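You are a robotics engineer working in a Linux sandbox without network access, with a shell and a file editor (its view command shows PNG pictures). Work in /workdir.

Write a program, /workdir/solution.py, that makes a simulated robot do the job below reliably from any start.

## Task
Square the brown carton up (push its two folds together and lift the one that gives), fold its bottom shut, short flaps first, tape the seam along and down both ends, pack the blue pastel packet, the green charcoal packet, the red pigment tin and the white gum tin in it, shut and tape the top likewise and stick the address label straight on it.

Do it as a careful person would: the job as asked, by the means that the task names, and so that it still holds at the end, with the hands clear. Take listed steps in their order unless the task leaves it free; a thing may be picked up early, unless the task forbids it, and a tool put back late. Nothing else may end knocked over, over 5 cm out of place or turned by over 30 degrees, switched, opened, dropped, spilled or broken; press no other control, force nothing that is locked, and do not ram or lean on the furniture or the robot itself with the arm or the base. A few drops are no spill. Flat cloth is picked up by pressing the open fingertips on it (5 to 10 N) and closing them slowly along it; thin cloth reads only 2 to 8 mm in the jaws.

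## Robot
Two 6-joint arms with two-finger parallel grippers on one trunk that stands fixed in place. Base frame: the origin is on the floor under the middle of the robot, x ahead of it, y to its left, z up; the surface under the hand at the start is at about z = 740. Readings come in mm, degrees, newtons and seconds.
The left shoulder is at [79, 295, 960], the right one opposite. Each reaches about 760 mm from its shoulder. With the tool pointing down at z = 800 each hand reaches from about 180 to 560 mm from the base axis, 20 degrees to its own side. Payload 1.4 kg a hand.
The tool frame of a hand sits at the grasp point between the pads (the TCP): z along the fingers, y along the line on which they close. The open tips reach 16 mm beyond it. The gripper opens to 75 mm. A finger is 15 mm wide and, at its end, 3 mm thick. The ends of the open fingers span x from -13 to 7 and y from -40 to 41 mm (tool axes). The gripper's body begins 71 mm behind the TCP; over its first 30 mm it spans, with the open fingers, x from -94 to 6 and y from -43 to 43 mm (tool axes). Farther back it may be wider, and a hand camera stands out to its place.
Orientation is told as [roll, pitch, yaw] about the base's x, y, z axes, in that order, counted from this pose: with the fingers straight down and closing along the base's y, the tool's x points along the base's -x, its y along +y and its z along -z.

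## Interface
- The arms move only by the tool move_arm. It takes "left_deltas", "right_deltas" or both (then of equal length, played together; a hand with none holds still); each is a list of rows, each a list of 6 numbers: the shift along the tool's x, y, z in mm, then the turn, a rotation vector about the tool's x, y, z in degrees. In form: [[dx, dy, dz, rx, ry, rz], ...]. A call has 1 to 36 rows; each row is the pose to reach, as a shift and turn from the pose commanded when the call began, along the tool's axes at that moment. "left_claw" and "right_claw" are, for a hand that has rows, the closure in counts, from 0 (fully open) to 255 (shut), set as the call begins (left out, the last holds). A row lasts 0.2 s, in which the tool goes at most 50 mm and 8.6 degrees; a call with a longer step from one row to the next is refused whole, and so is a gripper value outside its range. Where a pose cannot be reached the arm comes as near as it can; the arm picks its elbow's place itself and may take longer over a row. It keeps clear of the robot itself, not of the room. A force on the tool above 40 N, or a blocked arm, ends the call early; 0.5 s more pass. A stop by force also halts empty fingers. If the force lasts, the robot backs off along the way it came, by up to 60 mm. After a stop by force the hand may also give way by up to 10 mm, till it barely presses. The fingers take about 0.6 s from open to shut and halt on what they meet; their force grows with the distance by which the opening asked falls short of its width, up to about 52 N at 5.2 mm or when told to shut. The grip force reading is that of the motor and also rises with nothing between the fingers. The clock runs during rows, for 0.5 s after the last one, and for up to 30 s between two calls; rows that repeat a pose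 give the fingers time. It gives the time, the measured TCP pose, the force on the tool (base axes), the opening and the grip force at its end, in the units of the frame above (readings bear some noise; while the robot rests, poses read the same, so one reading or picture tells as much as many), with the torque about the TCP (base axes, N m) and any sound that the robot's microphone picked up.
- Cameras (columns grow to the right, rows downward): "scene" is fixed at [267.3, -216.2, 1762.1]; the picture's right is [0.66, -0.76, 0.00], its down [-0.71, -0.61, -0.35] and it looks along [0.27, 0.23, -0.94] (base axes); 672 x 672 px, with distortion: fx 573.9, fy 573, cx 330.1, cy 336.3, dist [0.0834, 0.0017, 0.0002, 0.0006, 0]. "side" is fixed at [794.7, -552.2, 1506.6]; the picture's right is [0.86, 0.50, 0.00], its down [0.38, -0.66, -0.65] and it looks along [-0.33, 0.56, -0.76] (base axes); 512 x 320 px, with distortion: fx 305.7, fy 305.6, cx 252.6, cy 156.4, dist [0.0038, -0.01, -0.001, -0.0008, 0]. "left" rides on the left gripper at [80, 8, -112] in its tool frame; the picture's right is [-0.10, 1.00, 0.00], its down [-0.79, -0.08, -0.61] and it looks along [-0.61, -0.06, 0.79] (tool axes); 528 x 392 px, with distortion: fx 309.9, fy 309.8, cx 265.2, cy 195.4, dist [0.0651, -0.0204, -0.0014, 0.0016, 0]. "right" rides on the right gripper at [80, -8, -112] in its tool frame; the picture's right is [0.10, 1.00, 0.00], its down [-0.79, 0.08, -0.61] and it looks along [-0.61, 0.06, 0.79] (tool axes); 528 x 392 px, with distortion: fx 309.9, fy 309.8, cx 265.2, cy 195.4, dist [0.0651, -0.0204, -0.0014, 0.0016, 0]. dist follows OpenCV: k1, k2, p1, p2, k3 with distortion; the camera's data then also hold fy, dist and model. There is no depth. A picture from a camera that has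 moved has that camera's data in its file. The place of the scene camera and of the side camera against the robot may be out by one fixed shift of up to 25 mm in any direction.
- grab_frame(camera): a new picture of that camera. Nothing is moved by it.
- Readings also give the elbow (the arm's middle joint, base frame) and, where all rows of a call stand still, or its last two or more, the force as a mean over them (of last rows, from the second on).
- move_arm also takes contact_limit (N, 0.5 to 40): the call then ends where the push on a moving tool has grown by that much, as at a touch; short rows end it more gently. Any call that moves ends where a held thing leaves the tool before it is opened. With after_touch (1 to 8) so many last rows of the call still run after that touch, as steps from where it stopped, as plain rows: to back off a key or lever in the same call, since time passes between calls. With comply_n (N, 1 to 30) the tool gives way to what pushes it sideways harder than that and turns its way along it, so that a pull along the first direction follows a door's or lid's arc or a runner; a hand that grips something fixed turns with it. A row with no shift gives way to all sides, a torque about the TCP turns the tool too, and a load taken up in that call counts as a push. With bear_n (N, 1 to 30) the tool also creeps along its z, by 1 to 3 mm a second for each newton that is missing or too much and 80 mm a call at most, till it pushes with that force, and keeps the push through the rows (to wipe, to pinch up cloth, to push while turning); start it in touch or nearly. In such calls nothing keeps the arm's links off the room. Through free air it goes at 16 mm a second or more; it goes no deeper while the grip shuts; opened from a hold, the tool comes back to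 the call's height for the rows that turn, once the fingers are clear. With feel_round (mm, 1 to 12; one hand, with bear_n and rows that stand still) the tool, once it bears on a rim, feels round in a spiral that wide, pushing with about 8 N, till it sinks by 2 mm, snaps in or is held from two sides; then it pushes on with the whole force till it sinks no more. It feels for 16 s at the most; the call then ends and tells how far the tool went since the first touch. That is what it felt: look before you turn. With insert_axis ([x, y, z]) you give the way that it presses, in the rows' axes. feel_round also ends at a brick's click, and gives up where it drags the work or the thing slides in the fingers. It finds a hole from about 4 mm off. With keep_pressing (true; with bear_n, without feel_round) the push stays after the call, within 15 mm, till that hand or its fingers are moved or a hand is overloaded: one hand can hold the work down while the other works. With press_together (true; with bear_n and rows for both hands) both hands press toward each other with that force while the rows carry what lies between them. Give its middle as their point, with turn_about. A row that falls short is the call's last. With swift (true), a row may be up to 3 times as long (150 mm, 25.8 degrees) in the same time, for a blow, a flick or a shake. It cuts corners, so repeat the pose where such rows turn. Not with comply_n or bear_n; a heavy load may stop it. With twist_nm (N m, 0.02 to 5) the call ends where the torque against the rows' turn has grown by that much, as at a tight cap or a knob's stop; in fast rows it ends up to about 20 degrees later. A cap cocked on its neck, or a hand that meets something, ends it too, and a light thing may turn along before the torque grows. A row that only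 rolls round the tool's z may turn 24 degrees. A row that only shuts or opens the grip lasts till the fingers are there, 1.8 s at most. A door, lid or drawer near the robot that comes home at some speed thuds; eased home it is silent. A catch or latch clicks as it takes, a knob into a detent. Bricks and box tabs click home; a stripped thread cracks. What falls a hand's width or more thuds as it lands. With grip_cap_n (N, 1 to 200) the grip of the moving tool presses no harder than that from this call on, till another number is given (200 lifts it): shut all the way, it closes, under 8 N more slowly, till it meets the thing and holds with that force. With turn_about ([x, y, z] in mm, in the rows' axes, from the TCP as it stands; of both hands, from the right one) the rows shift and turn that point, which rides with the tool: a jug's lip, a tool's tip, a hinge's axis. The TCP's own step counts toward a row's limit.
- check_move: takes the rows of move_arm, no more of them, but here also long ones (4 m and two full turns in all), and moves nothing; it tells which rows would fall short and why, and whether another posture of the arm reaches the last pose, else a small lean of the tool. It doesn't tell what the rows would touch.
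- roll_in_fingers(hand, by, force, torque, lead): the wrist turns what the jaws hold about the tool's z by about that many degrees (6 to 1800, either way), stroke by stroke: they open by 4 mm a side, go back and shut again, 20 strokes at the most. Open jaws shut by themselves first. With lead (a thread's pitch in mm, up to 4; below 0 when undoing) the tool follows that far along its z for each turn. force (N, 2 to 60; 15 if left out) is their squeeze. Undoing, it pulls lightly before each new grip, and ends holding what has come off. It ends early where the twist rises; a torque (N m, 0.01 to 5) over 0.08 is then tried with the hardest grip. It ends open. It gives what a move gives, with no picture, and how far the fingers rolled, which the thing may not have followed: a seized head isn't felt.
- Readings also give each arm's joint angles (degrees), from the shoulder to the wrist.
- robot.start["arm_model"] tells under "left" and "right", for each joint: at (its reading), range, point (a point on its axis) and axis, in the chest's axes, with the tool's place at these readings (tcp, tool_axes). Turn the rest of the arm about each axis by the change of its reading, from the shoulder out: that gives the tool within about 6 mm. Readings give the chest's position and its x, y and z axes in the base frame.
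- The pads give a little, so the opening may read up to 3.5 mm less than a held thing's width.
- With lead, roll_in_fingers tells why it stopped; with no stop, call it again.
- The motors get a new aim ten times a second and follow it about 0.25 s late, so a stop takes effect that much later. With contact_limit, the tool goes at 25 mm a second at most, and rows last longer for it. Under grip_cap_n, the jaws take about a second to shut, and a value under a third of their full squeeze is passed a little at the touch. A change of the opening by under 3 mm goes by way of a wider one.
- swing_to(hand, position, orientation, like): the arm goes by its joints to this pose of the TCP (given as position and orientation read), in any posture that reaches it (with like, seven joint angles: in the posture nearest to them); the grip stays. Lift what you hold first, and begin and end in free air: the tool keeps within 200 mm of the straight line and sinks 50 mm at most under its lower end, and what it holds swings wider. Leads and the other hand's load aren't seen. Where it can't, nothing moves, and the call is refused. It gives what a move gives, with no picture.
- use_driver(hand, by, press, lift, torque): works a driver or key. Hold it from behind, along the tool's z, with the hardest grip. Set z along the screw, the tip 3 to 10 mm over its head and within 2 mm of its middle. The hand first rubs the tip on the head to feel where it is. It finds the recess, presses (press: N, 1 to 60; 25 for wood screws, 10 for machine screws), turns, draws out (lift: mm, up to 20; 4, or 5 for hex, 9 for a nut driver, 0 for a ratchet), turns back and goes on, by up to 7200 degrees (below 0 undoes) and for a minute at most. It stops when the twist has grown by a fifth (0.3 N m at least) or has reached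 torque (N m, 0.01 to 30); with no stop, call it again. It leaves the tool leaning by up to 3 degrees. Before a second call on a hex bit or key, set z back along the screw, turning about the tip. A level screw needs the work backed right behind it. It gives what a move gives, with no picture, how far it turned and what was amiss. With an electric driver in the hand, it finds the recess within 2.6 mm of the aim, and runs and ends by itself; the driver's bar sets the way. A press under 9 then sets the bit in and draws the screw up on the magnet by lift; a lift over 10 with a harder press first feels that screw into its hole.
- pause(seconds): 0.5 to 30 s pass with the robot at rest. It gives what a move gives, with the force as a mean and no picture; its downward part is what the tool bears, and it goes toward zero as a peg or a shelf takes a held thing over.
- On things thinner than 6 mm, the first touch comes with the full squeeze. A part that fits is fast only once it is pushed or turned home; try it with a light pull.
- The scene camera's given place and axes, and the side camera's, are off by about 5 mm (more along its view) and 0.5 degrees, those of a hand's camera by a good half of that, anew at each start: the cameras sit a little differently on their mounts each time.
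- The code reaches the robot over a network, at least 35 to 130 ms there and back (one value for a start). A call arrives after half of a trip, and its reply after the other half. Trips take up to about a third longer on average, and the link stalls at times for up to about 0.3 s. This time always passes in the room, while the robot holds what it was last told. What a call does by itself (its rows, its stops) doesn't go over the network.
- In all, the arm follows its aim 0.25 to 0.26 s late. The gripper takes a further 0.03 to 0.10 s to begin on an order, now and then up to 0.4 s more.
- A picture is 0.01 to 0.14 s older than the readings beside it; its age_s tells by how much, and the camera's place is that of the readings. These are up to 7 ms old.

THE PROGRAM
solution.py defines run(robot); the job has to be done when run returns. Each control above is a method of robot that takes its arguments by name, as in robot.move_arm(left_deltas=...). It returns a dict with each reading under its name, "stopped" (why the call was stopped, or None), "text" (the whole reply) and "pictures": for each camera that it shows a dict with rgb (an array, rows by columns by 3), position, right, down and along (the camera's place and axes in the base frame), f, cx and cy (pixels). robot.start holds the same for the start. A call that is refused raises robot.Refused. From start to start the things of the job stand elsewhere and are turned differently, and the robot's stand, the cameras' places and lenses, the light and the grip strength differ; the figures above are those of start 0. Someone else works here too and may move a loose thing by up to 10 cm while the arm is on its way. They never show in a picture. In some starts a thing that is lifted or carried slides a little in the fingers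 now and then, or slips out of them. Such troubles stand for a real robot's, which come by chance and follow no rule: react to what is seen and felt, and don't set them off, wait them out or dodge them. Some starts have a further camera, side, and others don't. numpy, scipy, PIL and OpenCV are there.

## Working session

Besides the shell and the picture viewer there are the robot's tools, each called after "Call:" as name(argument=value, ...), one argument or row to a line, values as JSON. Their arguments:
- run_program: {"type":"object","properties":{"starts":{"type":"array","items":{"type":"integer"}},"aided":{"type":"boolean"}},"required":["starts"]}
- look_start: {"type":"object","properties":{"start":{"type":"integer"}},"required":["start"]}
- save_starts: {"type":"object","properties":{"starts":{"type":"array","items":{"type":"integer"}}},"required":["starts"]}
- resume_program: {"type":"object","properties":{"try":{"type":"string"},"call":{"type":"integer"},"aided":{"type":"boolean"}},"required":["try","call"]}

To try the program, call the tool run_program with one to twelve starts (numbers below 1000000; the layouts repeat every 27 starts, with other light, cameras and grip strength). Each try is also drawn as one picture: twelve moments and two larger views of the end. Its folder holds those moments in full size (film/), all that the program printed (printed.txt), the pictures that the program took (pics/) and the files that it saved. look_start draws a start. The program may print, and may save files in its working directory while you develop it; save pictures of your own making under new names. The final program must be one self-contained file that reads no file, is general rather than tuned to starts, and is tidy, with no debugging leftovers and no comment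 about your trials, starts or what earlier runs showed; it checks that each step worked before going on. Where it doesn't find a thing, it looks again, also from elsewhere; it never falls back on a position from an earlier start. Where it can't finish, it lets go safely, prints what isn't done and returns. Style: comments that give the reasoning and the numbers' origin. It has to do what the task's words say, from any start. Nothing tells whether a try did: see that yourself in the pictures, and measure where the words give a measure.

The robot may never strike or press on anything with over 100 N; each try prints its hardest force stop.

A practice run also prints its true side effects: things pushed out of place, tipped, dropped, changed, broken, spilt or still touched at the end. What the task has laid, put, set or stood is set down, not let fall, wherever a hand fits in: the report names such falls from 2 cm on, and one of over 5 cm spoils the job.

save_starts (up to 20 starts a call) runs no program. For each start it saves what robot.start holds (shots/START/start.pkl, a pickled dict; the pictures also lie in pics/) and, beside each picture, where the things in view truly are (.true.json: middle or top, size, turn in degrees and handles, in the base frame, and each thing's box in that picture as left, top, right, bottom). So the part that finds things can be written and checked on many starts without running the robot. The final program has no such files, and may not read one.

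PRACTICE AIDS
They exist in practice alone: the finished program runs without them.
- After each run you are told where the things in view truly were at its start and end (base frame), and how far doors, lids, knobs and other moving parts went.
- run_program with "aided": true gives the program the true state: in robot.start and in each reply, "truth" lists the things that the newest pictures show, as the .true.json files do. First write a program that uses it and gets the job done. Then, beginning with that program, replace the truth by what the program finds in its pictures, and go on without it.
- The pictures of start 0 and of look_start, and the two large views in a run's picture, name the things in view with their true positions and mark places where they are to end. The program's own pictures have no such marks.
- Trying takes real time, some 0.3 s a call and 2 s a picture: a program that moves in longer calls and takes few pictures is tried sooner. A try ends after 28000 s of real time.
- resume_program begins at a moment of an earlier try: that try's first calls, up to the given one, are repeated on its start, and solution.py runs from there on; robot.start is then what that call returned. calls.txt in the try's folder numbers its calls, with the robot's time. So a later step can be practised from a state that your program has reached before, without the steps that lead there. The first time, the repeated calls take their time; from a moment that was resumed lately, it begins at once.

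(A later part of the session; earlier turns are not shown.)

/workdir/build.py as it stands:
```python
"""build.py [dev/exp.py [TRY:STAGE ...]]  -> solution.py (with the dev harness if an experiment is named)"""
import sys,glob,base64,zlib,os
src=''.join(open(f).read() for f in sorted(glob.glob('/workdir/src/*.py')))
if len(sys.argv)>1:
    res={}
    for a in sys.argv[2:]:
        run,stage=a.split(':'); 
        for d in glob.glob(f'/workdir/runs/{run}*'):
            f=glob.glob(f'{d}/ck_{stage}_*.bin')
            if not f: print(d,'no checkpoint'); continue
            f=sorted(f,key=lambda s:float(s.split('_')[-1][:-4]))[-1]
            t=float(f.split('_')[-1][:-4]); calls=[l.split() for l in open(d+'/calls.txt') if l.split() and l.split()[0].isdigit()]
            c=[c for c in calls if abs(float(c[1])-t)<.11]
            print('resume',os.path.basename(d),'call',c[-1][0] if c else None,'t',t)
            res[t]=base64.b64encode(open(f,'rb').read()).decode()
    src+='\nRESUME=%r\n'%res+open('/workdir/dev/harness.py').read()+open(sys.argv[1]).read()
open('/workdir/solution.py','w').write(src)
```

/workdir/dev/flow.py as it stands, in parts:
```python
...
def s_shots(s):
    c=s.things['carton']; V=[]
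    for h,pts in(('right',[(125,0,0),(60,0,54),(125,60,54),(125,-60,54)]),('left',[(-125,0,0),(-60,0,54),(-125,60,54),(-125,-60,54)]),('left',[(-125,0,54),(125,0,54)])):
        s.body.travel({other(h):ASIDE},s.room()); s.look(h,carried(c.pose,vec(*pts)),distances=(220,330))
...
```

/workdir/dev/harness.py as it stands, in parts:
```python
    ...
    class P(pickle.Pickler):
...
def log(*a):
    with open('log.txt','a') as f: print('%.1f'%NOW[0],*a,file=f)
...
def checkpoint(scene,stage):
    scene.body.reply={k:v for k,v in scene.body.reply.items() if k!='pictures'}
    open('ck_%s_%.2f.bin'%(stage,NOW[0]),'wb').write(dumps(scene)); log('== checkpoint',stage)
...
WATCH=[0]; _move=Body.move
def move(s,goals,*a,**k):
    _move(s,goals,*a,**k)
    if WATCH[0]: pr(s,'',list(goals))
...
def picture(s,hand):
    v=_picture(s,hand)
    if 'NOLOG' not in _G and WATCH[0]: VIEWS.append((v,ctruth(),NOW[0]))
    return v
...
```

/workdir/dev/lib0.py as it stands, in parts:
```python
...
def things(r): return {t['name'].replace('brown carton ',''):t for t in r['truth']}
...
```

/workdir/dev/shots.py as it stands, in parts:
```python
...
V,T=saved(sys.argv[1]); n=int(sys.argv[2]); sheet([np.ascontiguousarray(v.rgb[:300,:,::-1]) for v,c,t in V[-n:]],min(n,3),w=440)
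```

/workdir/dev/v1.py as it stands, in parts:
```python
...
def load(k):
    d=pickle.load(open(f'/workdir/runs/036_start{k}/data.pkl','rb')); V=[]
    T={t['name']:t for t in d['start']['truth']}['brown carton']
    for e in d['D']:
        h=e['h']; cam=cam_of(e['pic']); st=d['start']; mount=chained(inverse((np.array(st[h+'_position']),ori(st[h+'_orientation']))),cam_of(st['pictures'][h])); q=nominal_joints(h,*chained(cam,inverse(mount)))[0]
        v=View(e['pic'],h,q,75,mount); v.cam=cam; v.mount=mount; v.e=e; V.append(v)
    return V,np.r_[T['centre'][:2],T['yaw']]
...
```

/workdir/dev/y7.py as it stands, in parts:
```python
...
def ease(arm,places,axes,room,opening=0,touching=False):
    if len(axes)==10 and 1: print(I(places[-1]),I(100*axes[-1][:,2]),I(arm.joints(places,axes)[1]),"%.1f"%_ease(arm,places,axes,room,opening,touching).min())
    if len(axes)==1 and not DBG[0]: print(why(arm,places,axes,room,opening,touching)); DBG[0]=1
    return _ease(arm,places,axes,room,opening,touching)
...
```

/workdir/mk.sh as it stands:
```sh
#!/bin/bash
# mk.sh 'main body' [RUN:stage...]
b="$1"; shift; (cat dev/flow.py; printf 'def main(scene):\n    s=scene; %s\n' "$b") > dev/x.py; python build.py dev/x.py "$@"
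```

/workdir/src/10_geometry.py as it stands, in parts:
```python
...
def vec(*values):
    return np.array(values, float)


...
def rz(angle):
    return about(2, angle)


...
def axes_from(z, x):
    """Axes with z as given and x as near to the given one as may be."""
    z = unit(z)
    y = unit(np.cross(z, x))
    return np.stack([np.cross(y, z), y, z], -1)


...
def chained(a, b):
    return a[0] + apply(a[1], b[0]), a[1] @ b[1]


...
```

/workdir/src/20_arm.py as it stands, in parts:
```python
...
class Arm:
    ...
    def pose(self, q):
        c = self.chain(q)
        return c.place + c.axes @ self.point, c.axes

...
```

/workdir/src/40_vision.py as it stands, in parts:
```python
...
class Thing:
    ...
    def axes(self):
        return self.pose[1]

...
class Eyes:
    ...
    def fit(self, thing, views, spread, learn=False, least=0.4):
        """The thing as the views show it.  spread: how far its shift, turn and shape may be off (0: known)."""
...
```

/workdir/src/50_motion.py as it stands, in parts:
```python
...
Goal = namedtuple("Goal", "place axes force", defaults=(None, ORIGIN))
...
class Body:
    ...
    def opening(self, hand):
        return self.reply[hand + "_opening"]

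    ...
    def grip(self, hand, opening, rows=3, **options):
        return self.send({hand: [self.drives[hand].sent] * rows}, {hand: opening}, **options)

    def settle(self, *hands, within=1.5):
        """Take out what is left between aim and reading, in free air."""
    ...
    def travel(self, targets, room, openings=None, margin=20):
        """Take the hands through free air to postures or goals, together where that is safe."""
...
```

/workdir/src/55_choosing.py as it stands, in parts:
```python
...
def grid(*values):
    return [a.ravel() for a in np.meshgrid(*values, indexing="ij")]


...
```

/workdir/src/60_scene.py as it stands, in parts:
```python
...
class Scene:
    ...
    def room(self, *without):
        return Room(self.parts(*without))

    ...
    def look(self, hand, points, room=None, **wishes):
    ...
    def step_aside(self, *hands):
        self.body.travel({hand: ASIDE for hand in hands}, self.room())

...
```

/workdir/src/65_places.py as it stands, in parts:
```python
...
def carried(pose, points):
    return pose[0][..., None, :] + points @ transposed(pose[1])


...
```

```bash
cd /workdir && cat src/85_gun* src/87_taping*; python - <<'E'
import json,glob
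for k in (5,):
  for f in sorted(glob.glob(f'shots/{k}/pics/*.true.json')):
    d=json.load(open(f))
    for t in (d if isinstance(d,list) else d.get('things',d.get('truth'))):
        if 'label' in t['name'] or 'feed' in t['name']: print(f,t)
E
```

```text
# ---------------------------------------------------------------- handling the tape gun

# The gun's weight and its centre of gravity, and balls that cover its handle, roll and nose.
GUN_LOAD = 3.9, vec(-130, 48, 0)
GUN_BALLS = vec(*[(x, 33.5, 0, 19) for x in (-280, -250, -220)],
                *[(-107 + 36 * c, 60.5 + 36 * s, z, 20) for c, s in zip(*cs(np.arange(0, 360, 45))) for z in (-8, 8)],
                *[(x, y, z, 15) for x, y in ((0, 0), (-25, 15), (-50, 10)) for z in (-14, 14)])
HANDLE, GUN_JAWS = 21, 62
# Poses of the fingertips on the handle, as near to the roll as they fit.  The wrist can only hold the gun nose down
# with the camera toward the nose; where the gun is kept, it can mostly only take it the other way round.
TAPING_GRASP = vec(-190, 33.5, -18.5), about(1, -8) @ np.diag([1.0, -1, -1])
SHIFTING_GRASPS = [(vec(-200 - max(0, 22 - lean), 33.5, -18), about(1, -lean) @ DOWN) for lean in range(0, 56, 5)]


def holding_gun(arm, grasp):
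    """The arm with the gun in its fingers; from now on its goals are those of the roller."""
    place, axes = inverse(grasp)
    own = place + TIP, axes
    arm.point, arm.opening = own[0], HANDLE
    arm.load = GUN_LOAD[0], carried(own, GUN_LOAD[1])[0]
    arm.held = np.c_[carried(own, GUN_BALLS[:, :3]), GUN_BALLS[:, 3]]
    return arm


def gun_ease(scene, poses, grasp):
    """How well the empty right hand comes down to a grasp of the gun, lying at each of the poses."""
    places, axes = chained(poses, grasp)
    return np.min([ease(scene.body.arms["right"], places + up * Z, axes, scene.room("gun"), GUN_JAWS) for up in (0, 70)], 0)


def take_gun(scene, grasp):
    body = scene.body
    place, axes = chained(scene.things["gun"].pose, grasp)
    body.travel({"right": Goal(place + 70 * Z, axes)}, scene.room(), {"right": GUN_JAWS})
    if not scene.confirm("gun", "right"):
        raise GiveUp("the gun was no longer in its place")
    gun = scene.things["gun"]
    place, axes = chained(gun.pose, grasp)
    body.move({"right": Goal(place + 45 * Z, axes)}, rows=2)
    body.settle("right")
    body.move({"right": Goal(place)}, step=9)
    body.grip("right", 0, rows=5, grip_cap_n=200)
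    holding_gun(body.arms["right"], grasp)
    body.move({"right": Goal(gun.place + 14 * Z)}, step=5)
    check_gun(body)


def check_gun(body):
    if abs(body.opening("right") - HANDLE) > 5:
        raise GiveUp("the gun is not in the fingers")


def put_gun(scene, pose, grasp):
    """Lower the gun from just above a pose on the table, and let it go."""
    body, axes = scene.body, pose[1] @ grasp[1]
    body.move({"right": Goal(pose[0] + 14 * Z, axes)}, step=12)
    body.settle("right")
    body.move({"right": Goal(pose[0], axes)}, step=5)
    check_gun(body)
    body.arms["right"].empty()
    body.move({"right": body.aim("right")}, rows=3)
    body.grip("right", GUN_JAWS)
    scene.things["gun"] = Thing(gun_parts, pose)
    body.move({"right": Goal(body.aim("right").place + 70 * Z)}, step=14)
    scene.confirm("gun", "right")


def shift_gun(scene, poses, merit):
    """Move the gun, barely clear of the table, to the best of the poses that one grasp serves."""
    here = scene.things["gun"].pose
    scores = [merit + gun_ease(scene, poses, grasp) + gun_ease(scene, (here[0][None], here[1][None]), grasp)
              for grasp in SHIFTING_GRASPS]
    g, k = best_of(scores, "move the gun")
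    grasp, pose = SHIFTING_GRASPS[g], (poses[0][k], poses[1][k])
    take_gun(scene, grasp)
    scene.body.carry_low("right", Goal(pose[0], pose[1] @ grasp[1]), scene.room("gun"))
    put_gun(scene, pose, grasp)


def ready_gun(scene):
    """Lay the gun beside the carton's way, turned so that it can be taken for taping."""
    middles, axes = on_table(*grid(np.arange(240, 600, 12.0), np.arange(-660, -300, 12.0), np.arange(0, 100, 6.0)))
    poses = middles - axes @ GUN_LOAD[1] + GUN_HEIGHT * Z, axes
    centres, radii = carried(poses, GUN_BALLS[:, :3]), GUN_BALLS[:, 3]
    from_things = (free_plan([corners_of(part) for part in scene.parts("gun")])(centres) - radii).min(-1)
    from_zones = (free_plan(carton_zones(scene))(centres) - radii).min(-1)
    # The handle may stick out over the table's edge.
    spare = np.min([(from_things - 20) / 20, (from_zones - 30) / 90, (middles[:, 0] - scene.edges[0] - 60) / 30], 0)
    able = np.flatnonzero(spare > 0)
    merit = 2 * spare[able].clip(max=1) + 2 * gun_ease(scene, (poses[0][able], axes[able]), TAPING_GRASP)
    merit -= norm(poses[0][able] - scene.things["gun"].place) / 400
    best = np.argsort(-merit)[:300]
    shift_gun(scene, (poses[0][able[best]], axes[able[best]]), merit[best])


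def fetch_gun(scene):
    """Take the gun in the grasp for taping, and lift it."""
    for _ in range(3):
        place, axes = scene.things["gun"].pose
        if gun_ease(scene, (place[None], axes[None]), TAPING_GRASP)[0] > -0.7:
            take_gun(scene, TAPING_GRASP)
            return scene.body.move({"right": Goal(scene.things["gun"].place + 70 * Z)}, step=12)
        ready_gun(scene)
    raise GiveUp("the gun could not be laid ready")


def held_gun_parts(pads, slip):
    """The gun in the taping grasp with the TCP at a pose, after it has slid and turned between the pads."""
    pose = chained(stepped(pads, slip), inverse(chained(TAPING_GRASP, (-TIP, np.eye(3)))))
    return gun_parts(pose, ()) + gun_underside_parts(pose, ())


def true_grasp(scene):
    """How the gun sits in the fingers, as the left camera shows it: its weight may have turned it between the pads."""
    arm, views = scene.body.arms["right"], []
    pads = arm.chain(scene.body.q("right"))[:2]
    gun = Thing(held_gun_parts, pads, np.zeros(6))
    points = carried(gun.parts()[0].pose, vec((10, 0, 0), (-50, 0, 0), (-107, 110, 0), (-160, 40, 0), (-220, 33, 0)))
    for count in range(5):
        views.append(scene.look("left", points, distances=(260, 400), unlike=views))
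        if count:
            found = scene.eyes.fit(gun, views, np.r_[np.zeros(6), 6, 2, 4, 2, 8, 1.5])
            if found.share > 0.5:
                return chained(inverse(found.parts()[0].pose), chained(pads, (TIP, np.eye(3))))
    raise GiveUp("the gun was not seen in the fingers")


# ---------------------------------------------------------------- taping

NOSE_DOWN = np.array([-Z, X, -Y]).T
# The roller's way round the carton: its place along the seam and over the carton's middle, the lean of the gun's
# handle toward the left end, and its push along the seam and up.  It has a radius of 12 mm and lays the tape where it
# presses with over 3 N.  The arm is too soft to follow an edge, so each push fades out toward a place just round it.
RollerKey = namedtuple("RollerKey", "along height lean push lift")
FIRST_HALF = [RollerKey(*key) for key in ((160, 10, -20, 0, 0), (141, 3, -20, 0, 0), (135.5, 2, -20, -5, 0),
                                          (135.5, 42, -15, -5, 0), (117, 69, -10, 0, 0), (113, 66, -8, 0, -6.5),
                                          (-20, 66, 0, 0, -6.5))]
SECOND_HALF = [RollerKey(*key) for key in ((-60, 66, 22, 0, -6), (-92, 66, 46, 0, -5.5), (-141, 36, 50, 0, 0),
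                                           (-135.5, 32, 50, 4.5, 0), (-135.5, 2, 50, 4.5, -1))]
# Tipped back up, the gun brings its blade on to the tape.
CUT, CLEAR = RollerKey(-135.5, 2, 28, 3, 0), RollerKey(-165, 10, 42, 0, 0)
# Where the left fingertips hold the flaps down: astride the seam, and then on the far flap alone.
ON_SEAM, HOLDING_PUSH = vec(-80, 0, HEIGHT / 2 + BOARD), 12


def roller_goal(pose, key, grasp):
    """The right hand's goal for a key of the roller's way, with the carton at a pose."""
    place, axes = chained(pose, (vec(key.along, 0, key.height), about(1, -key.lean) @ NOSE_DOWN @ grasp[1]))
    return Goal(place, axes, pose[1] @ vec(key.push, 0, key.lift))


def seam_holds(pose):
    return [chained(pose, (ON_SEAM, about(1, -lean) @ DOWN)) for lean in (36, 30, 42, 24, 50)]


def choose_taping_spot(scene, lower):
    """Where the right hand can lead the gun along the whole seam while the left one holds the carton."""
    x, y, yaw = grid(np.arange(370, 540, 10.0), np.arange(-170, 20, 15.0), np.arange(-62, -25, 4.0))
    spots, arms = on_table(x, y, yaw), scene.body.arms
    poses, others = standing(spots, 90, lower, (90, 90)).pose, scene.parts("carton", "gun", *GOODS)
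    gunner, room = holding_gun(copy(arms["right"]), TAPING_GRASP), Room(others, Room.CLOSE_GUARD)
    rolling = np.min([ease(gunner, *roller_goal(poses, key, TAPING_GRASP)[:2], room, HANDLE)
                      for key in (*FIRST_HALF[::2], *SECOND_HALF[1::3], CUT, CLEAR)], 0)
    holding = np.max([ease(arms["left"], *hold, Room(others), 75) for hold in seam_holds(poses)], 0)
    outline = carried(spots, FOOTPRINT)
    spare = np.minimum(free_plan([corners_of(part) for part in others])(outline).min(-1) - 30,
                       outline[..., 0].min(-1) - scene.edges[0] + 30)
    # Near the middle, both hands also reach the long flaps and the end walls well.
    liking = -((x - 420) / 130) ** 2 - ((y + 70) / 80) ** 2 - ((yaw + 40) / 22) ** 2
    k = best_of(2 * rolling + holding + np.minimum(spare, 0) / 8 + liking, "tape the carton")
    return spots[0][k], spots[1][k]


def side_hold(scene, grasp):
    """The goal at which the shut left fingertips press on the far flap, well clear of the gun's further way."""
    left, right, pose = *scene.body.arms.values(), scene.things["carton"].pose
    gunners = [right.balls(right.joints(*roller_goal(pose, key, grasp)[:2])[0]) for key in (FIRST_HALF[-1], *SECOND_HALF, CUT)]
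    (axes, liking), alongs = cone(-Z, 76, 4000), np.arange(-90, 40, 30)
    places = carried(pose, vec(*[(along, 65, ON_SEAM[2]) for along in alongs]))
    # Held down near its middle, the carton is the least apt to turn.
    scores = np.array([ease(left, place, axes, scene.room(), touching=True) + liking / 2 - abs(along) / 150
                       for place, along in zip(places, alongs)])
    for place, score in zip(places, scores):
        able = np.isfinite(score)
        down, over = (left.balls(left.joints(place + up * Z, axes[able])[0], 0) for up in (0, 25))
        gaps = np.min([ball_gap(over, gunners[0]), *[ball_gap(down, gunner) for gunner in gunners]], 0)
        score[able] += np.where(gaps > 8, np.minimum(gaps / 12, 3), -np.inf)
    i, k = best_of(scores, "hold the carton beside the gun")
    return Goal(places[i], axes[k], -15 * Z)


def tape_seam(scene):
    """Run tape up the right end, along the seam and down the left end, and cut it."""
    body, arm = scene.body, scene.body.arms["right"]
    fetch_gun(scene)
    resting_place = scene.things.pop("gun").pose

    def roller(*keys):
        return [roller_goal(scene.things["carton"].pose, key, grasp) for key in keys]

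    def roll(keys):
        for key in keys:
            body.move({"right": roller(key)}, step=8, rows=4)
            if not key.push and not key.lift:
                body.settle("right", within=4)

    grasp = TAPING_GRASP
    body.travel({"right": roller(RollerKey(170, 130, -10, 0, 0))[0]}, scene.room())
    check_gun(body)
    grasp = true_grasp(scene)
    holding_gun(arm, grasp)
    carton = see_carton(scene, hands=("left", "left"))

    holds = seam_holds(carton.pose)
    place, axes = holds[best_of([ease(body.arms["left"], place[None], axes[None], scene.room("carton"), 75)[0]
                                 for place, axes in holds], "hold the seam")[0]]
    body.travel({"left": Goal(place + 80 * Z, axes)}, scene.room(), {"left": 75})
    body.settle("left")
    body.move({"left": [Goal(place + 42 * Z), Goal(place + 20 * Z, None, -5 * Z), Goal(place, None, -HOLDING_PUSH * Z)]}, rows=3)
    scene.things["carton"] = folded(carton, LONG, 90)

    body.move({"right": roller(RollerKey(175, 60, -15, 0, 0), FIRST_HALF[0])}, step=15)
    body.settle("right")
    body.heard.clear()
    roll(FIRST_HALF[1:])

    hold = side_hold(scene, grasp)
    body.move({"left": [Goal(place + 5 * Z), Goal(place + 40 * Z)]}, rows=2)
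    body.grip("left", 0)
    body.travel({"left": Goal(hold.place + 25 * Z, hold.axes)}, scene.room())
    body.move({"left": [Goal(hold.place + 4 * Z), hold]}, rows=3)
    roll([*SECOND_HALF, CUT])
    body.move({"right": roller(CLEAR)}, step=10)
    body.move({"left": [Goal(hold.place + 4 * Z), Goal(hold.place + 40 * Z)]}, rows=2)
    body.travel({"left": ASIDE, "right": Goal(resting_place[0] + 70 * Z, resting_place[1] @ grasp[1])}, scene.room())
    put_gun(scene, resting_place, grasp)
shots/5/pics/000_left.true.json {'name': 'address label', 'centre': [763.0, 154.0, 815.0], 'size': [76.0, 114.0, 0.0], 'yaw': -55.0, 'tilt': 0, 'foot_top_z': [814.0, 816.0], 'box': [68, 364, 82, 372]}
shots/5/pics/000_right.true.json {'name': 'address label', 'centre': [763.0, 154.0, 815.0], 'size': [76.0, 114.0, 0.0], 'yaw': -55.0, 'tilt': 0, 'foot_top_z': [814.0, 816.0]}
shots/5/pics/000_scene.true.json {'name': 'address label', 'centre': [763.0, 154.0, 815.0], 'size': [76.0, 114.0, 0.0], 'yaw': -55.0, 'tilt': 0, 'foot_top_z': [814.0, 816.0], 'box': [348, 282, 389, 298]}
shots/5/pics/000_side.true.json {'name': 'address label', 'centre': [763.0, 154.0, 815.0], 'size': [76.0, 114.0, 0.0], 'yaw': -55.0, 'tilt': 0, 'foot_top_z': [814.0, 816.0], 'box': [89, 184, 144, 224]}
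```

```bash
cd /workdir && python - <<'E'
import json,glob,numpy as np
for k in range(27):
  got=None
  for f in sorted(glob.glob(f'shots/{k}/pics/*.true.json')):
    d=json.load(open(f))
    for t in (d if isinstance(d,list) else d.get('things',d.get('truth'))):
        if 'label' in t['name']: got=t
  if got:
    c=np.array(got['centre'][:2]); a=np.radians(got['yaw']+90); e=c-57*np.array([np.cos(a),np.sin(a)])
    print(k,c,got['yaw']+90,'end',e.round(),'L %d %d'%(np.hypot(*(e-[60,300])),got['yaw']+90-np.degrees(np.arctan2(e[1]-300,e[0]-60))),'R %d %d'%(np.hypot(*(e-[60,-300])),got['yaw']+90-np.degrees(np.arctan2(e[1]+300,e[0]-60))))
E
cat src/20_arm* | sed -n 1,160p
```

```text
0 [670. 210.] 5.0 end [613. 205.] L 561 14 R 749 -37
1 [670. 105.] 0.0 end [613. 105.] L 586 19 R 685 -36
2 [641. 187.] -14.0 end [586. 201.] L 534 -3 R 726 -57
3 [620. 155.] 0.0 end [563. 155.] L 523 16 R 678 -42
4 [606. 139.] -14.0 end [551. 153.] L 512 2 R 667 -56
5 [763. 154.] 35.0 end [716. 121.] L 680 50 R 779 2
6 [646. 155.] 0.0 end [589. 155.] L 548 15 R 697 -40
7 [596. 155.] 0.0 end [539. 155.] L 500 16 R 660 -43
8 [659.  73.] -30.0 end [610. 102.] L 584 -10 R 680 -66
9 [685.  26.] -8.0 end [629.  34.] L 627 17 R 659 -38
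10 [682.  83.] -15.0 end [627.  98.] L 601 4 R 692 -50
11 [675. 204.] -24.0 end [623. 227.] L 567 -16 R 771 -67
12 [652.  63.] 18.0 end [598.  45.] L 595 43 R 639 -14
13 [610. 165.] 37.0 end [564. 131.] L 532 55 R 663 -3
14 [620. 105.] 0.0 end [563. 105.] L 539 21 R 645 -38
15 [680. 152.] -5.0 end [623. 157.] L 581 9 R 725 -44
16 [646. 205.] 0.0 end [589. 205.] L 537 10 R 731 -43
17 [620.  55.] 0.0 end [563.  55.] L 559 25 R 615 -35
18 [716. -58.] 13.0 end [660. -71.] L 705 44 R 642 -7
19 [670.  55.] 0.0 end [613.  55.] L 604 23 R 657 -32
20 [680.  96.] 14.0 end [625.  82.] L 605 35 R 681 -20
21 [580.  72.] 13.0 end [524.  59.] L 523 40 R 587 -24
22 [592. 184.] 13.0 end [536. 171.] L 493 28 R 670 -31
23 [659.  20.] 8.0 end [603.  12.] L 614 35 R 625 -21
24 [609. 274.] 16.0 end [554. 258.] L 495 20 R 745 -32
25 [597. 106.] 0.0 end [540. 106.] L 517 22 R 628 -40
26 [630. -23.] -18.0 end [576.  -5.] L 599 12 R 594 -47


# ---------------------------------------------------------------- the arms

HANDS = ("left", "right")
SIDE = {"left": -1, "right": 1}
# The six joints that move (the third reading is a dummy), their ranges, and the link lengths
# from robot.start["arm_model"].  The ranges of the first two are cut to keep the elbow off the trunk.
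JOINTS = [0, 1, 3, 4, 5, 6]
RANGE = np.array([[-75, 110], [-38, 118], [2, 175], [-88, 88], [2, 178], [-118, 118]], float)
UPPER_ARM, FOREARM, FOREARM_CRANK, WRIST = 264.0, 252.25, 13.76, 74.0
FLANGE = vec(44, 0, 166.3)
DOWN = np.diag([-1.0, 1.0, -1.0])

Chain = namedtuple("Chain", "place axes points hinges")


def shoulder(hand):
    return vec(60, -300 * SIDE[hand], 960)


def nominal_chain(hand, q):
    """Tool pose, joint places and joint axes as the robot reckons them, for any array of postures."""
    s = SIDE[hand]
    q1, q2, q3, q4, q5, q6 = np.moveaxis(q, -1, 0)
    swing = rz(s * q1)
    out, across, up = np.moveaxis(swing, -1, 0)

    def link(length, angle):
        c, sn = cs(np.asarray(angle)[..., None])
        return length * (sn * out + c * up)

    p1 = shoulder(hand) + 0 * out
    p2 = p1 + 20 * out
    p3 = p2 + link(UPPER_ARM, q2)
    p4 = p3 + link(FOREARM, q2 + q3 - FOREARM_CRANK)
    p5 = p4 + link(WRIST, q2 + q3 + q4)
    wrist = swing @ about(1, q2 + q3 + q4)
    R = wrist @ about(0, s * (q5 - 90)) @ rz(s * q6)
    return Chain(p5 + R @ FLANGE, R, np.stack([p1, p2, p3, p4, p5, p5], -2),
                 np.stack([s * up, across, across, across, s * wrist[..., 0], s * R[..., 2]], -2))


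def nominal_joints(hand, place, R):
    """Joint angles for a tool pose, and by how many mm the arm could stretch further."""
    s = SIDE[hand]
    w = place - R @ FLANGE - shoulder(hand)
    swing = np.degrees(np.arctan2(w[..., 1], w[..., 0]))
    Q = rz(-swing) @ R
    pitch = wrap(np.degrees(np.arctan2(Q[..., 0, 2], Q[..., 2, 2])) - 120) + 120
    r = np.hypot(w[..., 0], w[..., 1]) - 20 - WRIST * cs(pitch)[1]
    z = w[..., 2] - WRIST * cs(pitch)[0]
    span = np.hypot(r, z)
    bend = np.arccos(np.clip((span ** 2 - UPPER_ARM ** 2 - FOREARM ** 2) / (2 * UPPER_ARM * FOREARM), -1, 1))
    q2 = np.degrees(np.arctan2(r, z) - np.arctan2(FOREARM * np.sin(bend), UPPER_ARM + FOREARM * np.cos(bend)))
    q3 = np.degrees(bend) + FOREARM_CRANK
    q5 = 90 + s * np.degrees(np.arcsin(np.clip(-Q[..., 1, 2], -1, 1)))
    q6 = s * np.degrees(np.arctan2(Q[..., 1, 0], Q[..., 1, 1]))
    return np.stack([s * swing, q2, q3, pitch - q2 - q3, q5, q6], -1), UPPER_ARM + FOREARM - span


def torques(chain, point, force):
    """Joint torques in N m from a force at a point."""
    return (np.cross(chain.hinges, point[..., None, :] - chain.points) * np.asarray(force)[..., None, :]).sum(-1) / 1000


def gravity_torques(chain, load):
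    """Torques from the arm's own weight (rough link weights in N) and from a load (weight, place in the tool)."""
    P = chain.points
    total = torques(chain, chain.place + chain.axes @ vec(-35, 0, -100), -7 * Z)
    total += torques(chain, chain.place + chain.axes @ load[1], -load[0] * Z)
    for k, weight in ((4, 4.6), (3, 8.5), (2, 12.0)):
        total += torques(chain, (P[..., k - 1, :] + P[..., k, :]) / 2, -weight * Z) * (np.arange(6) < k)
    return total


NO_LOAD, NOTHING = (0.0, ORIGIN), np.zeros((0, 4))
# Where the hand cameras are said to sit, in the tool's axes.
MOUNT = {"left": (vec(80, 7.8, -111.5), from_rotvec(vec(-28.47, -31.35, 91.73))),
         "right": (vec(80, -7.8, -111.5), from_rotvec(vec(-30.55, -27.72, 81.14)))}
# The true hand lies off the read one.  The errors that explain this, to about 1 mm and 0.2 degrees:
# six joint offsets, shift and tilt of the arm's foot, shift and tilt of the camera, and the
# bending of joints 2 to 5 in degrees per N m.  Their usual values and spreads:
ERRORS = vec(0, 0, 0, 0, 0, 0, 0, 0, -3, 0, -0.8, 0, 0, 0, 0, 0, 0, 0, 0.06, 0.1, 0.2, 0.5)
ERROR_SPREAD = vec(1, 1, 1.2, 2.7, 2.7, 2.7, 11, 4, 4, 0.4, 0.5, 0.2, 1.8, 1.8, 1.8, 0.35, 0.35, 0.35,
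                   0.05, 0.12, 0.3, 0.4)


def hand_balls(opening):
    """Balls (x, y, z, radius in the tool's axes) that cover the gripper and its camera, fingertips first."""
    # For each distance from the tip: the radius, and the places along the finger's breadth.
    rows = ((4, 3, (-3, 4)), (14, 4, (-15, -6, 3)), (28, 5, (-29, -13, 2)), (43, 8, (-42, -21, -1)),
            (59, 11, (-68, -36, -4)))
    fingers = [(x, s * (opening / 2 + r - 1), 16 - t, r) for t, r, xs in rows for x in xs for s in (-1, 1)]
    plate = [(x, y, -81, 20) for x in (-74, -44, -14) for y in (-23, 23)]
    corners = [(x, y, z, 7) for x in (-87, -1) for y in (-36, 36) for z in (-67, -94)]
    motor = [(-44, 0, z, 33) for z in (-125, -165)]
    camera = [(15, 0, -122, 12), (45, 0, -122, 12), (82, 0, -120, 25)]
    return vec(*fingers, *plate, *corners, *motor, *camera)


TIP_BALLS = 10
TIP = vec(0, 0, 16)


class Arm:
    """One arm: its true geometry as far as it is known, and what it holds."""

    def __init__(self, hand):
        self.hand = hand
        self.errors = ERRORS.copy()
        self.opening = 75.0
        self.empty()

    def empty(self):
        self.point = TIP            # the point in the tool's axes that goals refer to
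        self.load = NO_LOAD
        self.held = NOTHING         # balls that cover what it holds

    def bending(self, q, errors, load):
        torque = gravity_torques(nominal_chain(self.hand, q), load)
        give = np.concatenate([0 * errors[..., :1], errors[..., 18:], 0 * errors[..., :1]], -1)
        # The last joints also have a little play, taken up on the side to which gravity pulls.
        return errors[..., :6] + give * torque + vec(0, 0, 0, 0.05, 0.1, 0.2) * np.tanh(torque / 0.05)

    def chain(self, q, errors=None, load=None):
        """The true arm at the read joint angles q."""
        errors = self.errors if errors is None else errors
        c = nominal_chain(self.hand, q + self.bending(q, errors, load or self.load))
        tilt, foot = from_rotvec(errors[..., 9:12]), shoulder(self.hand)
        shift = foot + errors[..., 6:9] - tilt @ foot
        return Chain(apply(tilt, c.place) + shift, tilt @ c.axes,
                     c.points @ transposed(tilt) + shift[..., None, :], c.hinges @ transposed(tilt))

    def pose(self, q):
        c = self.chain(q)
        return c.place + c.axes @ self.point, c.axes

    def camera(self, q, errors=None, load=None):
        errors = self.errors if errors is None else errors
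        return stepped(chained(self.chain(q, errors, load), MOUNT[self.hand]), errors[..., 12:18])

    def joints(self, place, R):
        """Read joint angles that truly give the pose, and their margin to the arm's limits in degrees."""
        back, foot = from_rotvec(self.errors[9:12]).T, shoulder(self.hand)
        place = (place - R @ self.point - foot - self.errors[6:9]) @ back.T + foot
        q, stretch = nominal_joints(self.hand, place, back @ R + 0 * place[..., None])
        q = q - self.bending(q - self.errors[:6], self.errors, self.load)
        return q, np.minimum(np.minimum(q - RANGE[:, 0], RANGE[:, 1] - q).min(-1), stretch / 2)

    def balls(self, q, opening=None):
        """Centres and radii of balls that cover the hand, what it holds and the arm."""
        c = self.chain(q)
        own = np.vstack([hand_balls(self.opening if opening is None else opening), self.held])
        P = c.points
        # The root of the upper arm is left out: it sits on the bench and can reach nothing else.
        links = [P[..., k, :] + t * (P[..., k + 1, :] - P[..., k, :])
                 for k, ts in ((1, (0.6, 0.8, 1)), (2, np.arange(1, 7) / 6), (3, (1,))) for t in ts]
        centres = np.concatenate([c.place[..., None, :] + own[:, :3] @ transposed(c.axes), np.stack(links, -2)], -2)
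        return centres, np.r_[own[:, 3], np.full(len(links), 42.0)]
```

```bash
cd /workdir && cat >> dev/flow.py <<'E'
def s_labelviews(s):
    l=s.things['label']; V=[]; s.step_aside('right')
    for k in range(2): V.append(s.look('left',carried(l.pose,vec((-38,-57,0),(38,-57,0),(0,57,0),(0,-57,-30))),distances=(150,200),unlike=V))
    s_shots(s)
E
./mk.sh "s_labelviews(s)" 052:taped2; tail -3 runs/052*/calls.txt | cut -c1-150; cat dev/shots.py
```

```text
resume 052_start5 call 848 t 1062.2
849 1062.5 s grab_frame
850 1062.6 s grab_frame
851 1062.7 s grab_frame
exec(open('/workdir/dev/new.py').read())
V,T=saved(sys.argv[1]); n=int(sys.argv[2]); sheet([np.ascontiguousarray(v.rgb[:300,:,::-1]) for v,c,t in V[-n:]],min(n,3),w=440)
```

Call:
resume_program(
  try="052_start5",
  call=848,
  aided=true,
)

```text
start 5: the program ran to its end; ended at 1095 s after 13 calls; force stops 1, the hardest at 45 N; side effects: none; picture: runs/053_start5/film.png
truly, at the start (base frame, mm): brown carton middle [515.0, -101.0, 742.0], turned -89.0 degrees; blue pastel packet middle [484.0, 115.0, 752.0], turned 65.0 degrees; brown carton inside top [470.0, -102.0, 828.0], turned -89.0 degrees; green charcoal packet middle [400.0, 133.0, 751.0], turned 95.0 degrees; red pigment tin middle [655.0, 101.0, 761.0], turned -96.0 degrees; white gum tin middle [640.0, 170.0, 758.0], turned -20.0 degrees; address label middle [763.0, 154.0, 815.0], turned -55.0 degrees; brown carton left bottom flap middle [425.0, -67.0, 749.0], turned to 0.0 degrees (shut 90.0, open 0.0); brown carton front bottom flap middle [421.0, -102.0, 742.0], turned to 0.0 degrees (shut 90.0, open 0.0); brown carton back bottom flap middle [423.0, -272.0, 752.0], turned to 0.0 degrees (shut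 90.0, open 0.0); brown carton left wall middle [515.0, -66.0, 749.0], turned to 2.0 degrees (shut 90.0, open 0.0); brown carton right bottom flap middle [427.0, -307.0, 745.0], turned to -0.0 degrees (shut 90.0, open 0.0); brown carton back wall middle [517.0, -271.0, 752.0], turned to 178.0 degrees (shut 90.0, open 0.0); brown carton right wall middle [517.0, -306.0, 745.0], turned to 2.0 degrees (shut 90.0, open 0.0); brown carton left top flap middle [604.0, -65.0, 749.0], turned to 0.0 degrees (shut 90.0, open 0.0); brown carton front top flap middle [609.0, -100.0, 742.0], turned to 0.0 degrees (shut 90.0, open 0.0)
truly, at the end (base frame, mm): brown carton middle [674.0, -59.0, 864.0], turned 135.0 degrees; blue pastel packet middle [570.0, 308.0, 752.0], turned 143.0 degrees; brown carton inside top [581.0, -29.0, 860.0], turned 135.0 degrees; green charcoal packet middle [452.0, 473.0, 751.0], turned -179.0 degrees; red pigment tin middle [443.0, 267.0, 761.0], turned -23.0 degrees; white gum tin middle [405.0, 405.0, 758.0], turned -19.0 degrees; address label middle [763.0, 154.0, 815.0], turned -55.0 degrees; brown carton right wall middle [609.0, 6.0, 985.0], turned to 87.7 degrees (shut 90.0, open 0.0); brown carton right bottom flap middle [580.0, -24.0, 942.0], turned to 96.2 degrees (shut 90.0, open 0.0); brown carton back bottom flap middle [520.0, -15.0, 865.0], turned to 51.4 degrees (shut 90.0, open 0.0); brown carton back wall middle [551.0, 64.0, 863.0], turned to 92.3 degrees (shut 90.0, open 0.0); brown carton right top flap middle [673.0, 69.0, 984.0], turned to 1.4 degrees (shut 90.0, open 0.0); brown carton front bottom flap middle [596.0, -90.0, 862.0], turned to 52.1 degrees (shut 90.0, open 0.0); brown carton back top flap middle [623.0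, 123.0, 864.0], turned to 12.7 degrees (shut 90.0, open 0.0); brown carton left bottom flap middle [587.0, -30.0, 785.0], turned to 97.0 degrees (shut 90.0, open 0.0); brown carton front top flap middle [740.0, 8.0, 864.0], turned to 0.8 degrees (shut 90.0, open 0.0)
truly, parts that move: brown carton left bottom flap turns from 90 (shut) to 0 (open) degrees: 0 at the start, 0 to 101.3 on the way, 97 at the end; brown carton front bottom flap turns from 90 (shut) to 0 (open) degrees: 0 at the start, 0 to 67.7 on the way, 52.1 at the end; brown carton back bottom flap turns from 90 (shut) to 0 (open) degrees: 0 at the start, 0 to 64.9 on the way, 51.4 at the end; brown carton left wall turns from 90 (shut) to 0 (open) degrees: 2 at the start, 2 to 92.2 on the way, 87.7 at the end; brown carton right bottom flap turns from 90 (shut) to 0 (open) degrees: -0 at the start, -0 to 100.5 on the way, 96.2 at the end; brown carton back wall turns from 90 (shut) to 0 (open) degrees: 178 at the start, 87.8 to 178 on the way, 92.3 at the end; brown carton right wall turns from 90 (shut) to 0 (open) degrees: 2 at the start, 2 to 92.2 on the way, 87.7 at the end; brown carton left top flap turns from 90 (shut) to 0 (open) degrees: 0 at the start, 0 to 1.3 on the way, 1.1 at the end
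```

```bash
cd /workdir && cat runs/053*/printed.txt; python dev/shots.py 053_start5 5
```

```text
Traceback (most recent call last):
  File "/workdir/dev/shots.py", line 2, in <module>
    V,T=saved(sys.argv[1]); n=int(sys.argv[2]); sheet([np.ascontiguousarray(v.rgb[:300,:,::-1]) for v,c,t in V[-n:]],min(n,3),w=440)
                                                ~~~~~^^^^^^^^^^^^^^^^^^^^^^^^^^^^^^^^^^^^^^^^^^^^^^^^^^^^^^^^^^^^^^^^^^^^^^^^^^^^^^^
  File "<string>", line 17, in sheet
IndexError: list index out of range
```

View /workdir/v/a.png

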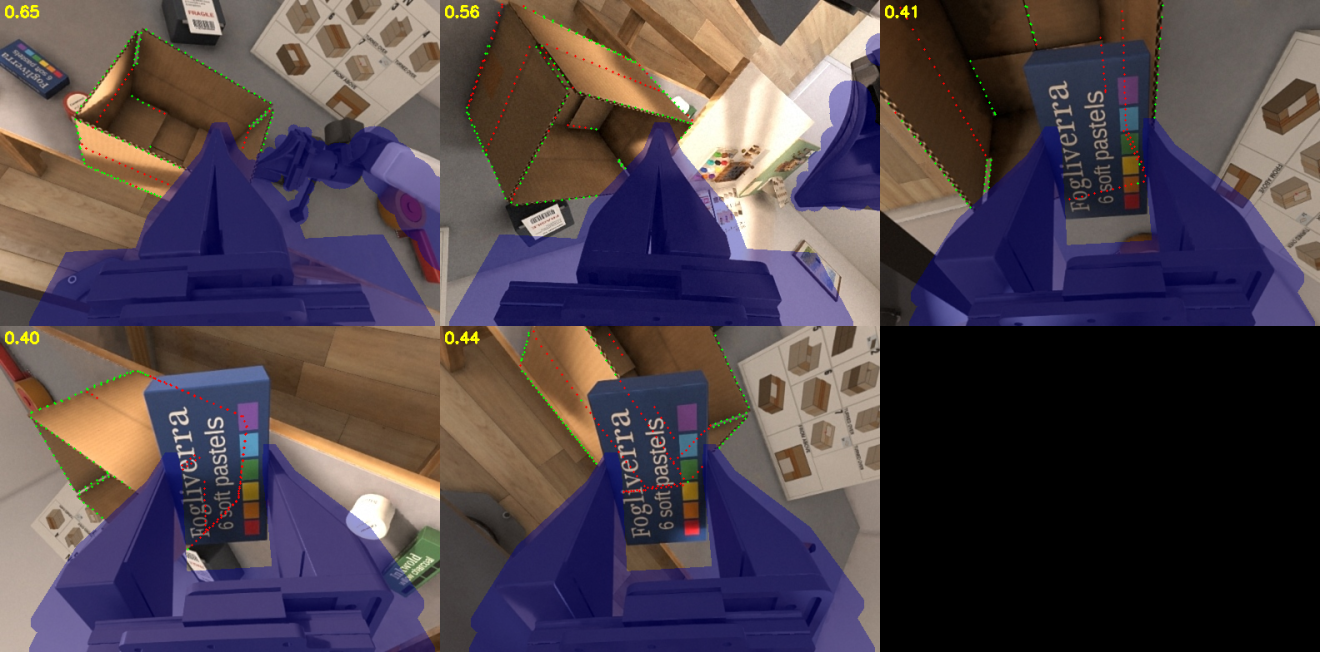

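```bash
cd /workdir && cat src/10_geometry* | grep -E '^def |^[A-Z_, ]+ =|"""' | cut -c1-150; sed -n 80,120p dev/harness.py | cut -c1-260; sed -n 1,30p dev/new.py | cut -c1-240
```

```text
X, Y, Z = np.eye(3)
ORIGIN = np.zeros(3)
TABLE = 740.0
def vec(*values):
def norm(v):
def unit(v):
def cs(angle):
def wrap(angle, period=360):
def from_rotvec(v):
def to_rotvec(R):
def turn(axis, angle):
def about(k, angle):
    """Turn about base axis number k; the angle may be an array."""
    R = np.zeros(np.shape(angle) + (3, 3))
def rz(angle):
def apply(R, v):
def transposed(R):
def heading(v):
def axes_from(z, x):
    """Axes with z as given and x as near to the given one as may be."""
def pose_step(a, b):
    """Shift and rotation vector from pose a to pose b, in a's axes."""
def stepped(pose, step):
def poses_between(a, b, n):
def chained(a, b):
def inverse(pose):
    if c is not None: s+=' | c %s hd %.0f up %s'%(I(c),heading(R[:,0]),I(100*R[2]))
    log(s,' '.join('%s=%d'%x for x in ang.items()))
WATCH=[0]; _move=Body.move
def move(s,goals,*a,**k):
    _move(s,goals,*a,**k)
    if WATCH[0]: pr(s,'',list(goals))
Body.move=move
_picture=Scene.picture
def picture(s,hand):
    v=_picture(s,hand)
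    if 'NOLOG' not in _G and WATCH[0]: VIEWS.append((v,ctruth(),NOW[0]))
    return v
Scene.picture=picture
import glob,pickle,json,time,sys,os
RESUME={}; NOLOG=1
for f_ in sorted(glob.glob('/workdir/src/*.py'))+['/workdir/dev/harness.py']: exec(compile(open(f_).read(),f_,'exec'))
np.set_printoptions(precision=2,suppress=True,linewidth=170)
def log(*a): print(*a)
def cam_of(p):
    U,_,V=np.linalg.svd(np.array([p['right'],p['down'],p['along']]).T); return np.array(p['position'],float),U@V
def draw(view,m,scale=1):
    im=np.ascontiguousarray(view.rgb[...,::-1]).copy(); im[~view.free]=im[~view.free]*.6+np.array([60,0,0])
    im=cv2.resize(im,None,fx=scale,fy=scale,interpolation=cv2.INTER_CUBIC)
    if m is not None:
        for p,v in zip(*m.points): cv2.circle(im,tuple(((p+.5)*scale-.5).round().astype(int)),1,(0,255,0) if v>.4 else (0,0,255),-1)
        cv2.putText(im,'%.2f'%m.share,(5,20),0,.6,(0,255,255),2)
    return im
def sheet(ims,cols,name='v/a.png',w=None):
    if w: ims=[cv2.resize(i,(w,int(w*i.shape[0]/i.shape[1])),interpolation=cv2.INTER_AREA) for i in ims]
    ims=ims+[0*ims[0]]*(-len(ims)%cols); cv2.imwrite('/workdir/'+name,np.vstack([np.hstack(ims[i:i+cols]) for i in range(0,len(ims),cols)]))
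def ori(o): return Rotation.from_euler('xyz',o,degrees=True).as_matrix()@DOWN
def load36(k,arms):
    d=pickle.load(open(f'/workdir/runs/036_start{k}/data.pkl','rb'))
    V=[View(e['pic'],arms[e['h']],np.array(e['r'][e['h']+'_joint angles'])[JOINTS],75) for e in d['D']]
    return V,{t['name']:t for e in [d['start']]+[e['g'] for e in d['D']] for t in e['truth']}
def ck(run,stage,robot=None):
    return loads(open(sorted(glob.glob(f'/workdir/runs/{run}/ck_{stage}_*.bin'),key=lambda s:float(s.split('_')[-1][:-4]))[-1],'rb').read(),robot)
def saved(run): return loads(open(f'/workdir/runs/{run}/views.bin','rb').read())
class Fake:
    """ideal robot without a world, for trying the planning"""
    Refused=RuntimeError
    def __init__(s,k=0,start=None):
        s.start=start or pickle.load(open(f'/workdir/shots/{k}/start.pkl','rb')); s.r=dict(s.start,stopped=None); s.t=0
```

```bash
cd /workdir && cat > src/92_label.py <<'E'


# ---------------------------------------------------------------- the label

def label_grasps():
    """Poses of the fingertips on the label's overhanging end (own axes), one finger over it and one under it."""
    skew, flip = grid(np.arange(-50, 51, 10), [0, 180])
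    return (np.tile(vec(0, -43, 0), (len(skew), 1)), rz(skew) @ axes_from(Y, X) @ rz(flip)), np.abs(skew)
E
cat >> dev/flow.py <<'E'
def lt():
    t=TRUTH.get('address label'); return {k:v for k,v in t.items() if k in('centre','size','yaw','tilt','foot_top_z')},round(NOW[0]-t['t'])
def s_label1(s):
    WATCH[0]=1; b=s.body; l=s.things['label']; V=[]; s.step_aside('right')
    V.append(s.look('left',carried(l.pose,vec((-38,-57,0),(38,-57,0),(0,57,0),(0,-57,-30))),distances=(170,220),unlike=V))
    s.things['label']=l=s.eyes.fit(l,V,np.r_[4,4,1,0,0,3]); log(lt())
    G,skew=label_grasps(); P,A=chained(l.pose,G); room=s.room('label','feeder')
    sc=np.min([ease(b.arms['left'],P-d*A[:,:,2],A,room,30) for d in(0,50)],0)-skew/50; log(sc.round(1))
    k=np.argmax(sc); p,a=P[k],A[k]
    b.travel({'left':Goal(p-50*a[:,2],a)},s.room(),{'left':30}); b.settle('left'); s.picture('left')
    pts=carried(l.pose,vec((-38,-57,0),(38,-57,0),(0,57,0),(0,-100,0)))
    b.move({'left':Goal(p)},step=10); b.settle('left'); s.picture('left')
    b.grip('left',0,rows=5,grip_cap_n=200); log(b.opening('left'),lt()); s.picture('left')
    for d in ((0,0,6),(0,-10,20),(0,-30,40),(0,-70,60),(0,-130,70)):
        b.move({'left':Goal(p+l.axes@d)},step=6); log(d,b.opening('left'),lt()); s.picture('left')
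    checkpoint(s,'held'); q=b.pose('left')[0]
    s.look('right',vec(q,q+100*a[:,2],q+70*a[:,2]-70*Z),distances=(220,330)); log(lt())
E
./mk.sh "stages(s,FIRST[0]); s_label1(s)"
```

```text
(no output)
```

Call:
run_program(
  starts=[0],
  aided=true,
)

```text
start 0: the program ran to its end; ended at 73 s after 38 calls; force stops 0; side effects: none; picture: runs/054_start0/film.png
truly, at the start (base frame, mm): brown carton middle [450.0, -11.0, 742.0], turned -94.0 degrees; blue pastel packet middle [522.0, 183.0, 752.0], turned 84.0 degrees; brown carton inside top [405.0, -9.0, 828.0], turned -94.0 degrees; green charcoal packet middle [449.0, 226.0, 751.0], turned -95.0 degrees; red pigment tin middle [548.0, 316.0, 761.0], turned -129.0 degrees; white gum tin middle [680.0, 86.0, 758.0], turned 86.0 degrees; address label middle [644.0, 208.0, 815.0], turned -85.0 degrees; brown carton front bottom flap middle [356.0, -5.0, 742.0], turned to 0.0 degrees (shut 90.0, open 0.0); brown carton back bottom flap middle [345.0, -175.0, 752.0], turned to 0.0 degrees (shut 90.0, open 0.0); brown carton left bottom flap middle [362.0, 29.0, 749.0], turned to 0.0 degrees (shut 90.0, open 0.0); brown carton back wall middle [439.0, -181.0, 752.0], turned to 178.0 degrees (shut 90.0, open 0.0); brown carton left wall middle [452.0, 24.0, 749.0], turned to 2.0 degrees (shut 90.0, open 0.0); brown carton front top flap middle [543.0, -17.0, 742.0], turned to 0.0 degrees (shut 90.0, open 0.0); brown carton left top flap middle [542.0, 18.0, 749.0], turned to 0.0 degrees (shut 90.0, open 0.0); brown carton back top flap middle [532.0, -187.0, 752.0], turned to 0.0 degrees (shut 90.0, open 0.0); label feeder middle [670.0, 210.0, 777.0], turned -85.0 degrees
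truly, at the end (base frame, mm): brown carton middle [450.0, -11.0, 742.0], turned -94.0 degrees; blue pastel packet middle [522.0, 183.0, 752.0], turned 84.0 degrees; brown carton inside top [405.0, -9.0, 828.0], turned -94.0 degrees; green charcoal packet middle [449.0, 226.0, 751.0], turned -95.0 degrees; red pigment tin middle [548.0, 316.0, 761.0], turned -129.0 degrees; white gum tin middle [680.0, 86.0, 758.0], turned 86.0 degrees; address label middle [644.0, 208.0, 815.0], turned -85.0 degrees; label feeder middle [670.0, 210.0, 777.0], turned -85.0 degrees; brown carton left top flap middle [542.0, 18.0, 749.0], turned to 0.0 degrees (shut 90.0, open 0.0); brown carton left wall middle [452.0, 24.0, 749.0], turned to 2.0 degrees (shut 90.0, open 0.0); brown carton front top flap middle [543.0, -17.0, 742.0], turned to 0.0 degrees (shut 90.0, open 0.0); brown carton left bottom flap middle [362.0, 29.0, 749.0], turned to 0.0 degrees (shut 90.0, open 0.0); brown carton front bottom flap middle [356.0, -5.0, 742.0], turned to 0.0 degrees (shut 90.0, open 0.0); red tape gun middle [474.0, -436.0, 769.0], turned 10.0 degrees; brown carton back top flap middle [532.0, -187.0, 752.0], turned to 0.0 degrees (shut 90.0, open 0.0); brown carton back wall middle [439.0, -181.0, 752.0], turned to 178.0 degrees (shut 90.0, open 0.0)
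truly, parts that move: brown carton front bottom flap turns from 90 (shut) to 0 (open) degrees: 0 at the start, 0 to 0 on the way, 0 at the end; brown carton back bottom flap turns from 90 (shut) to 0 (open) degrees: 0 at the start, 0 to 0 on the way, 0 at the end; brown carton left bottom flap turns from 90 (shut) to 0 (open) degrees: 0 at the start, 0 to 0 on the way, 0 at the end; brown carton back wall turns from 90 (shut) to 0 (open) degrees: 178 at the start, 178 to 178 on the way, 178 at the end; brown carton left wall turns from 90 (shut) to 0 (open) degrees: 2 at the start, 2 to 2 on the way, 2 at the end; brown carton front top flap turns from 90 (shut) to 0 (open) degrees: 0 at the start, 0 to 0 on the way, 0 at the end; brown carton left top flap turns from 90 (shut) to 0 (open) degrees: 0 at the start, 0 to 0 on the way, 0 at the end; brown carton back top flap turns from 90 (shut) to 0 (open) degrees: 0 at the start, 0 to 0 on the way, 0 at the end
FAILED at 72.7 <run_path>.GiveUp: no free way for the left hand
```

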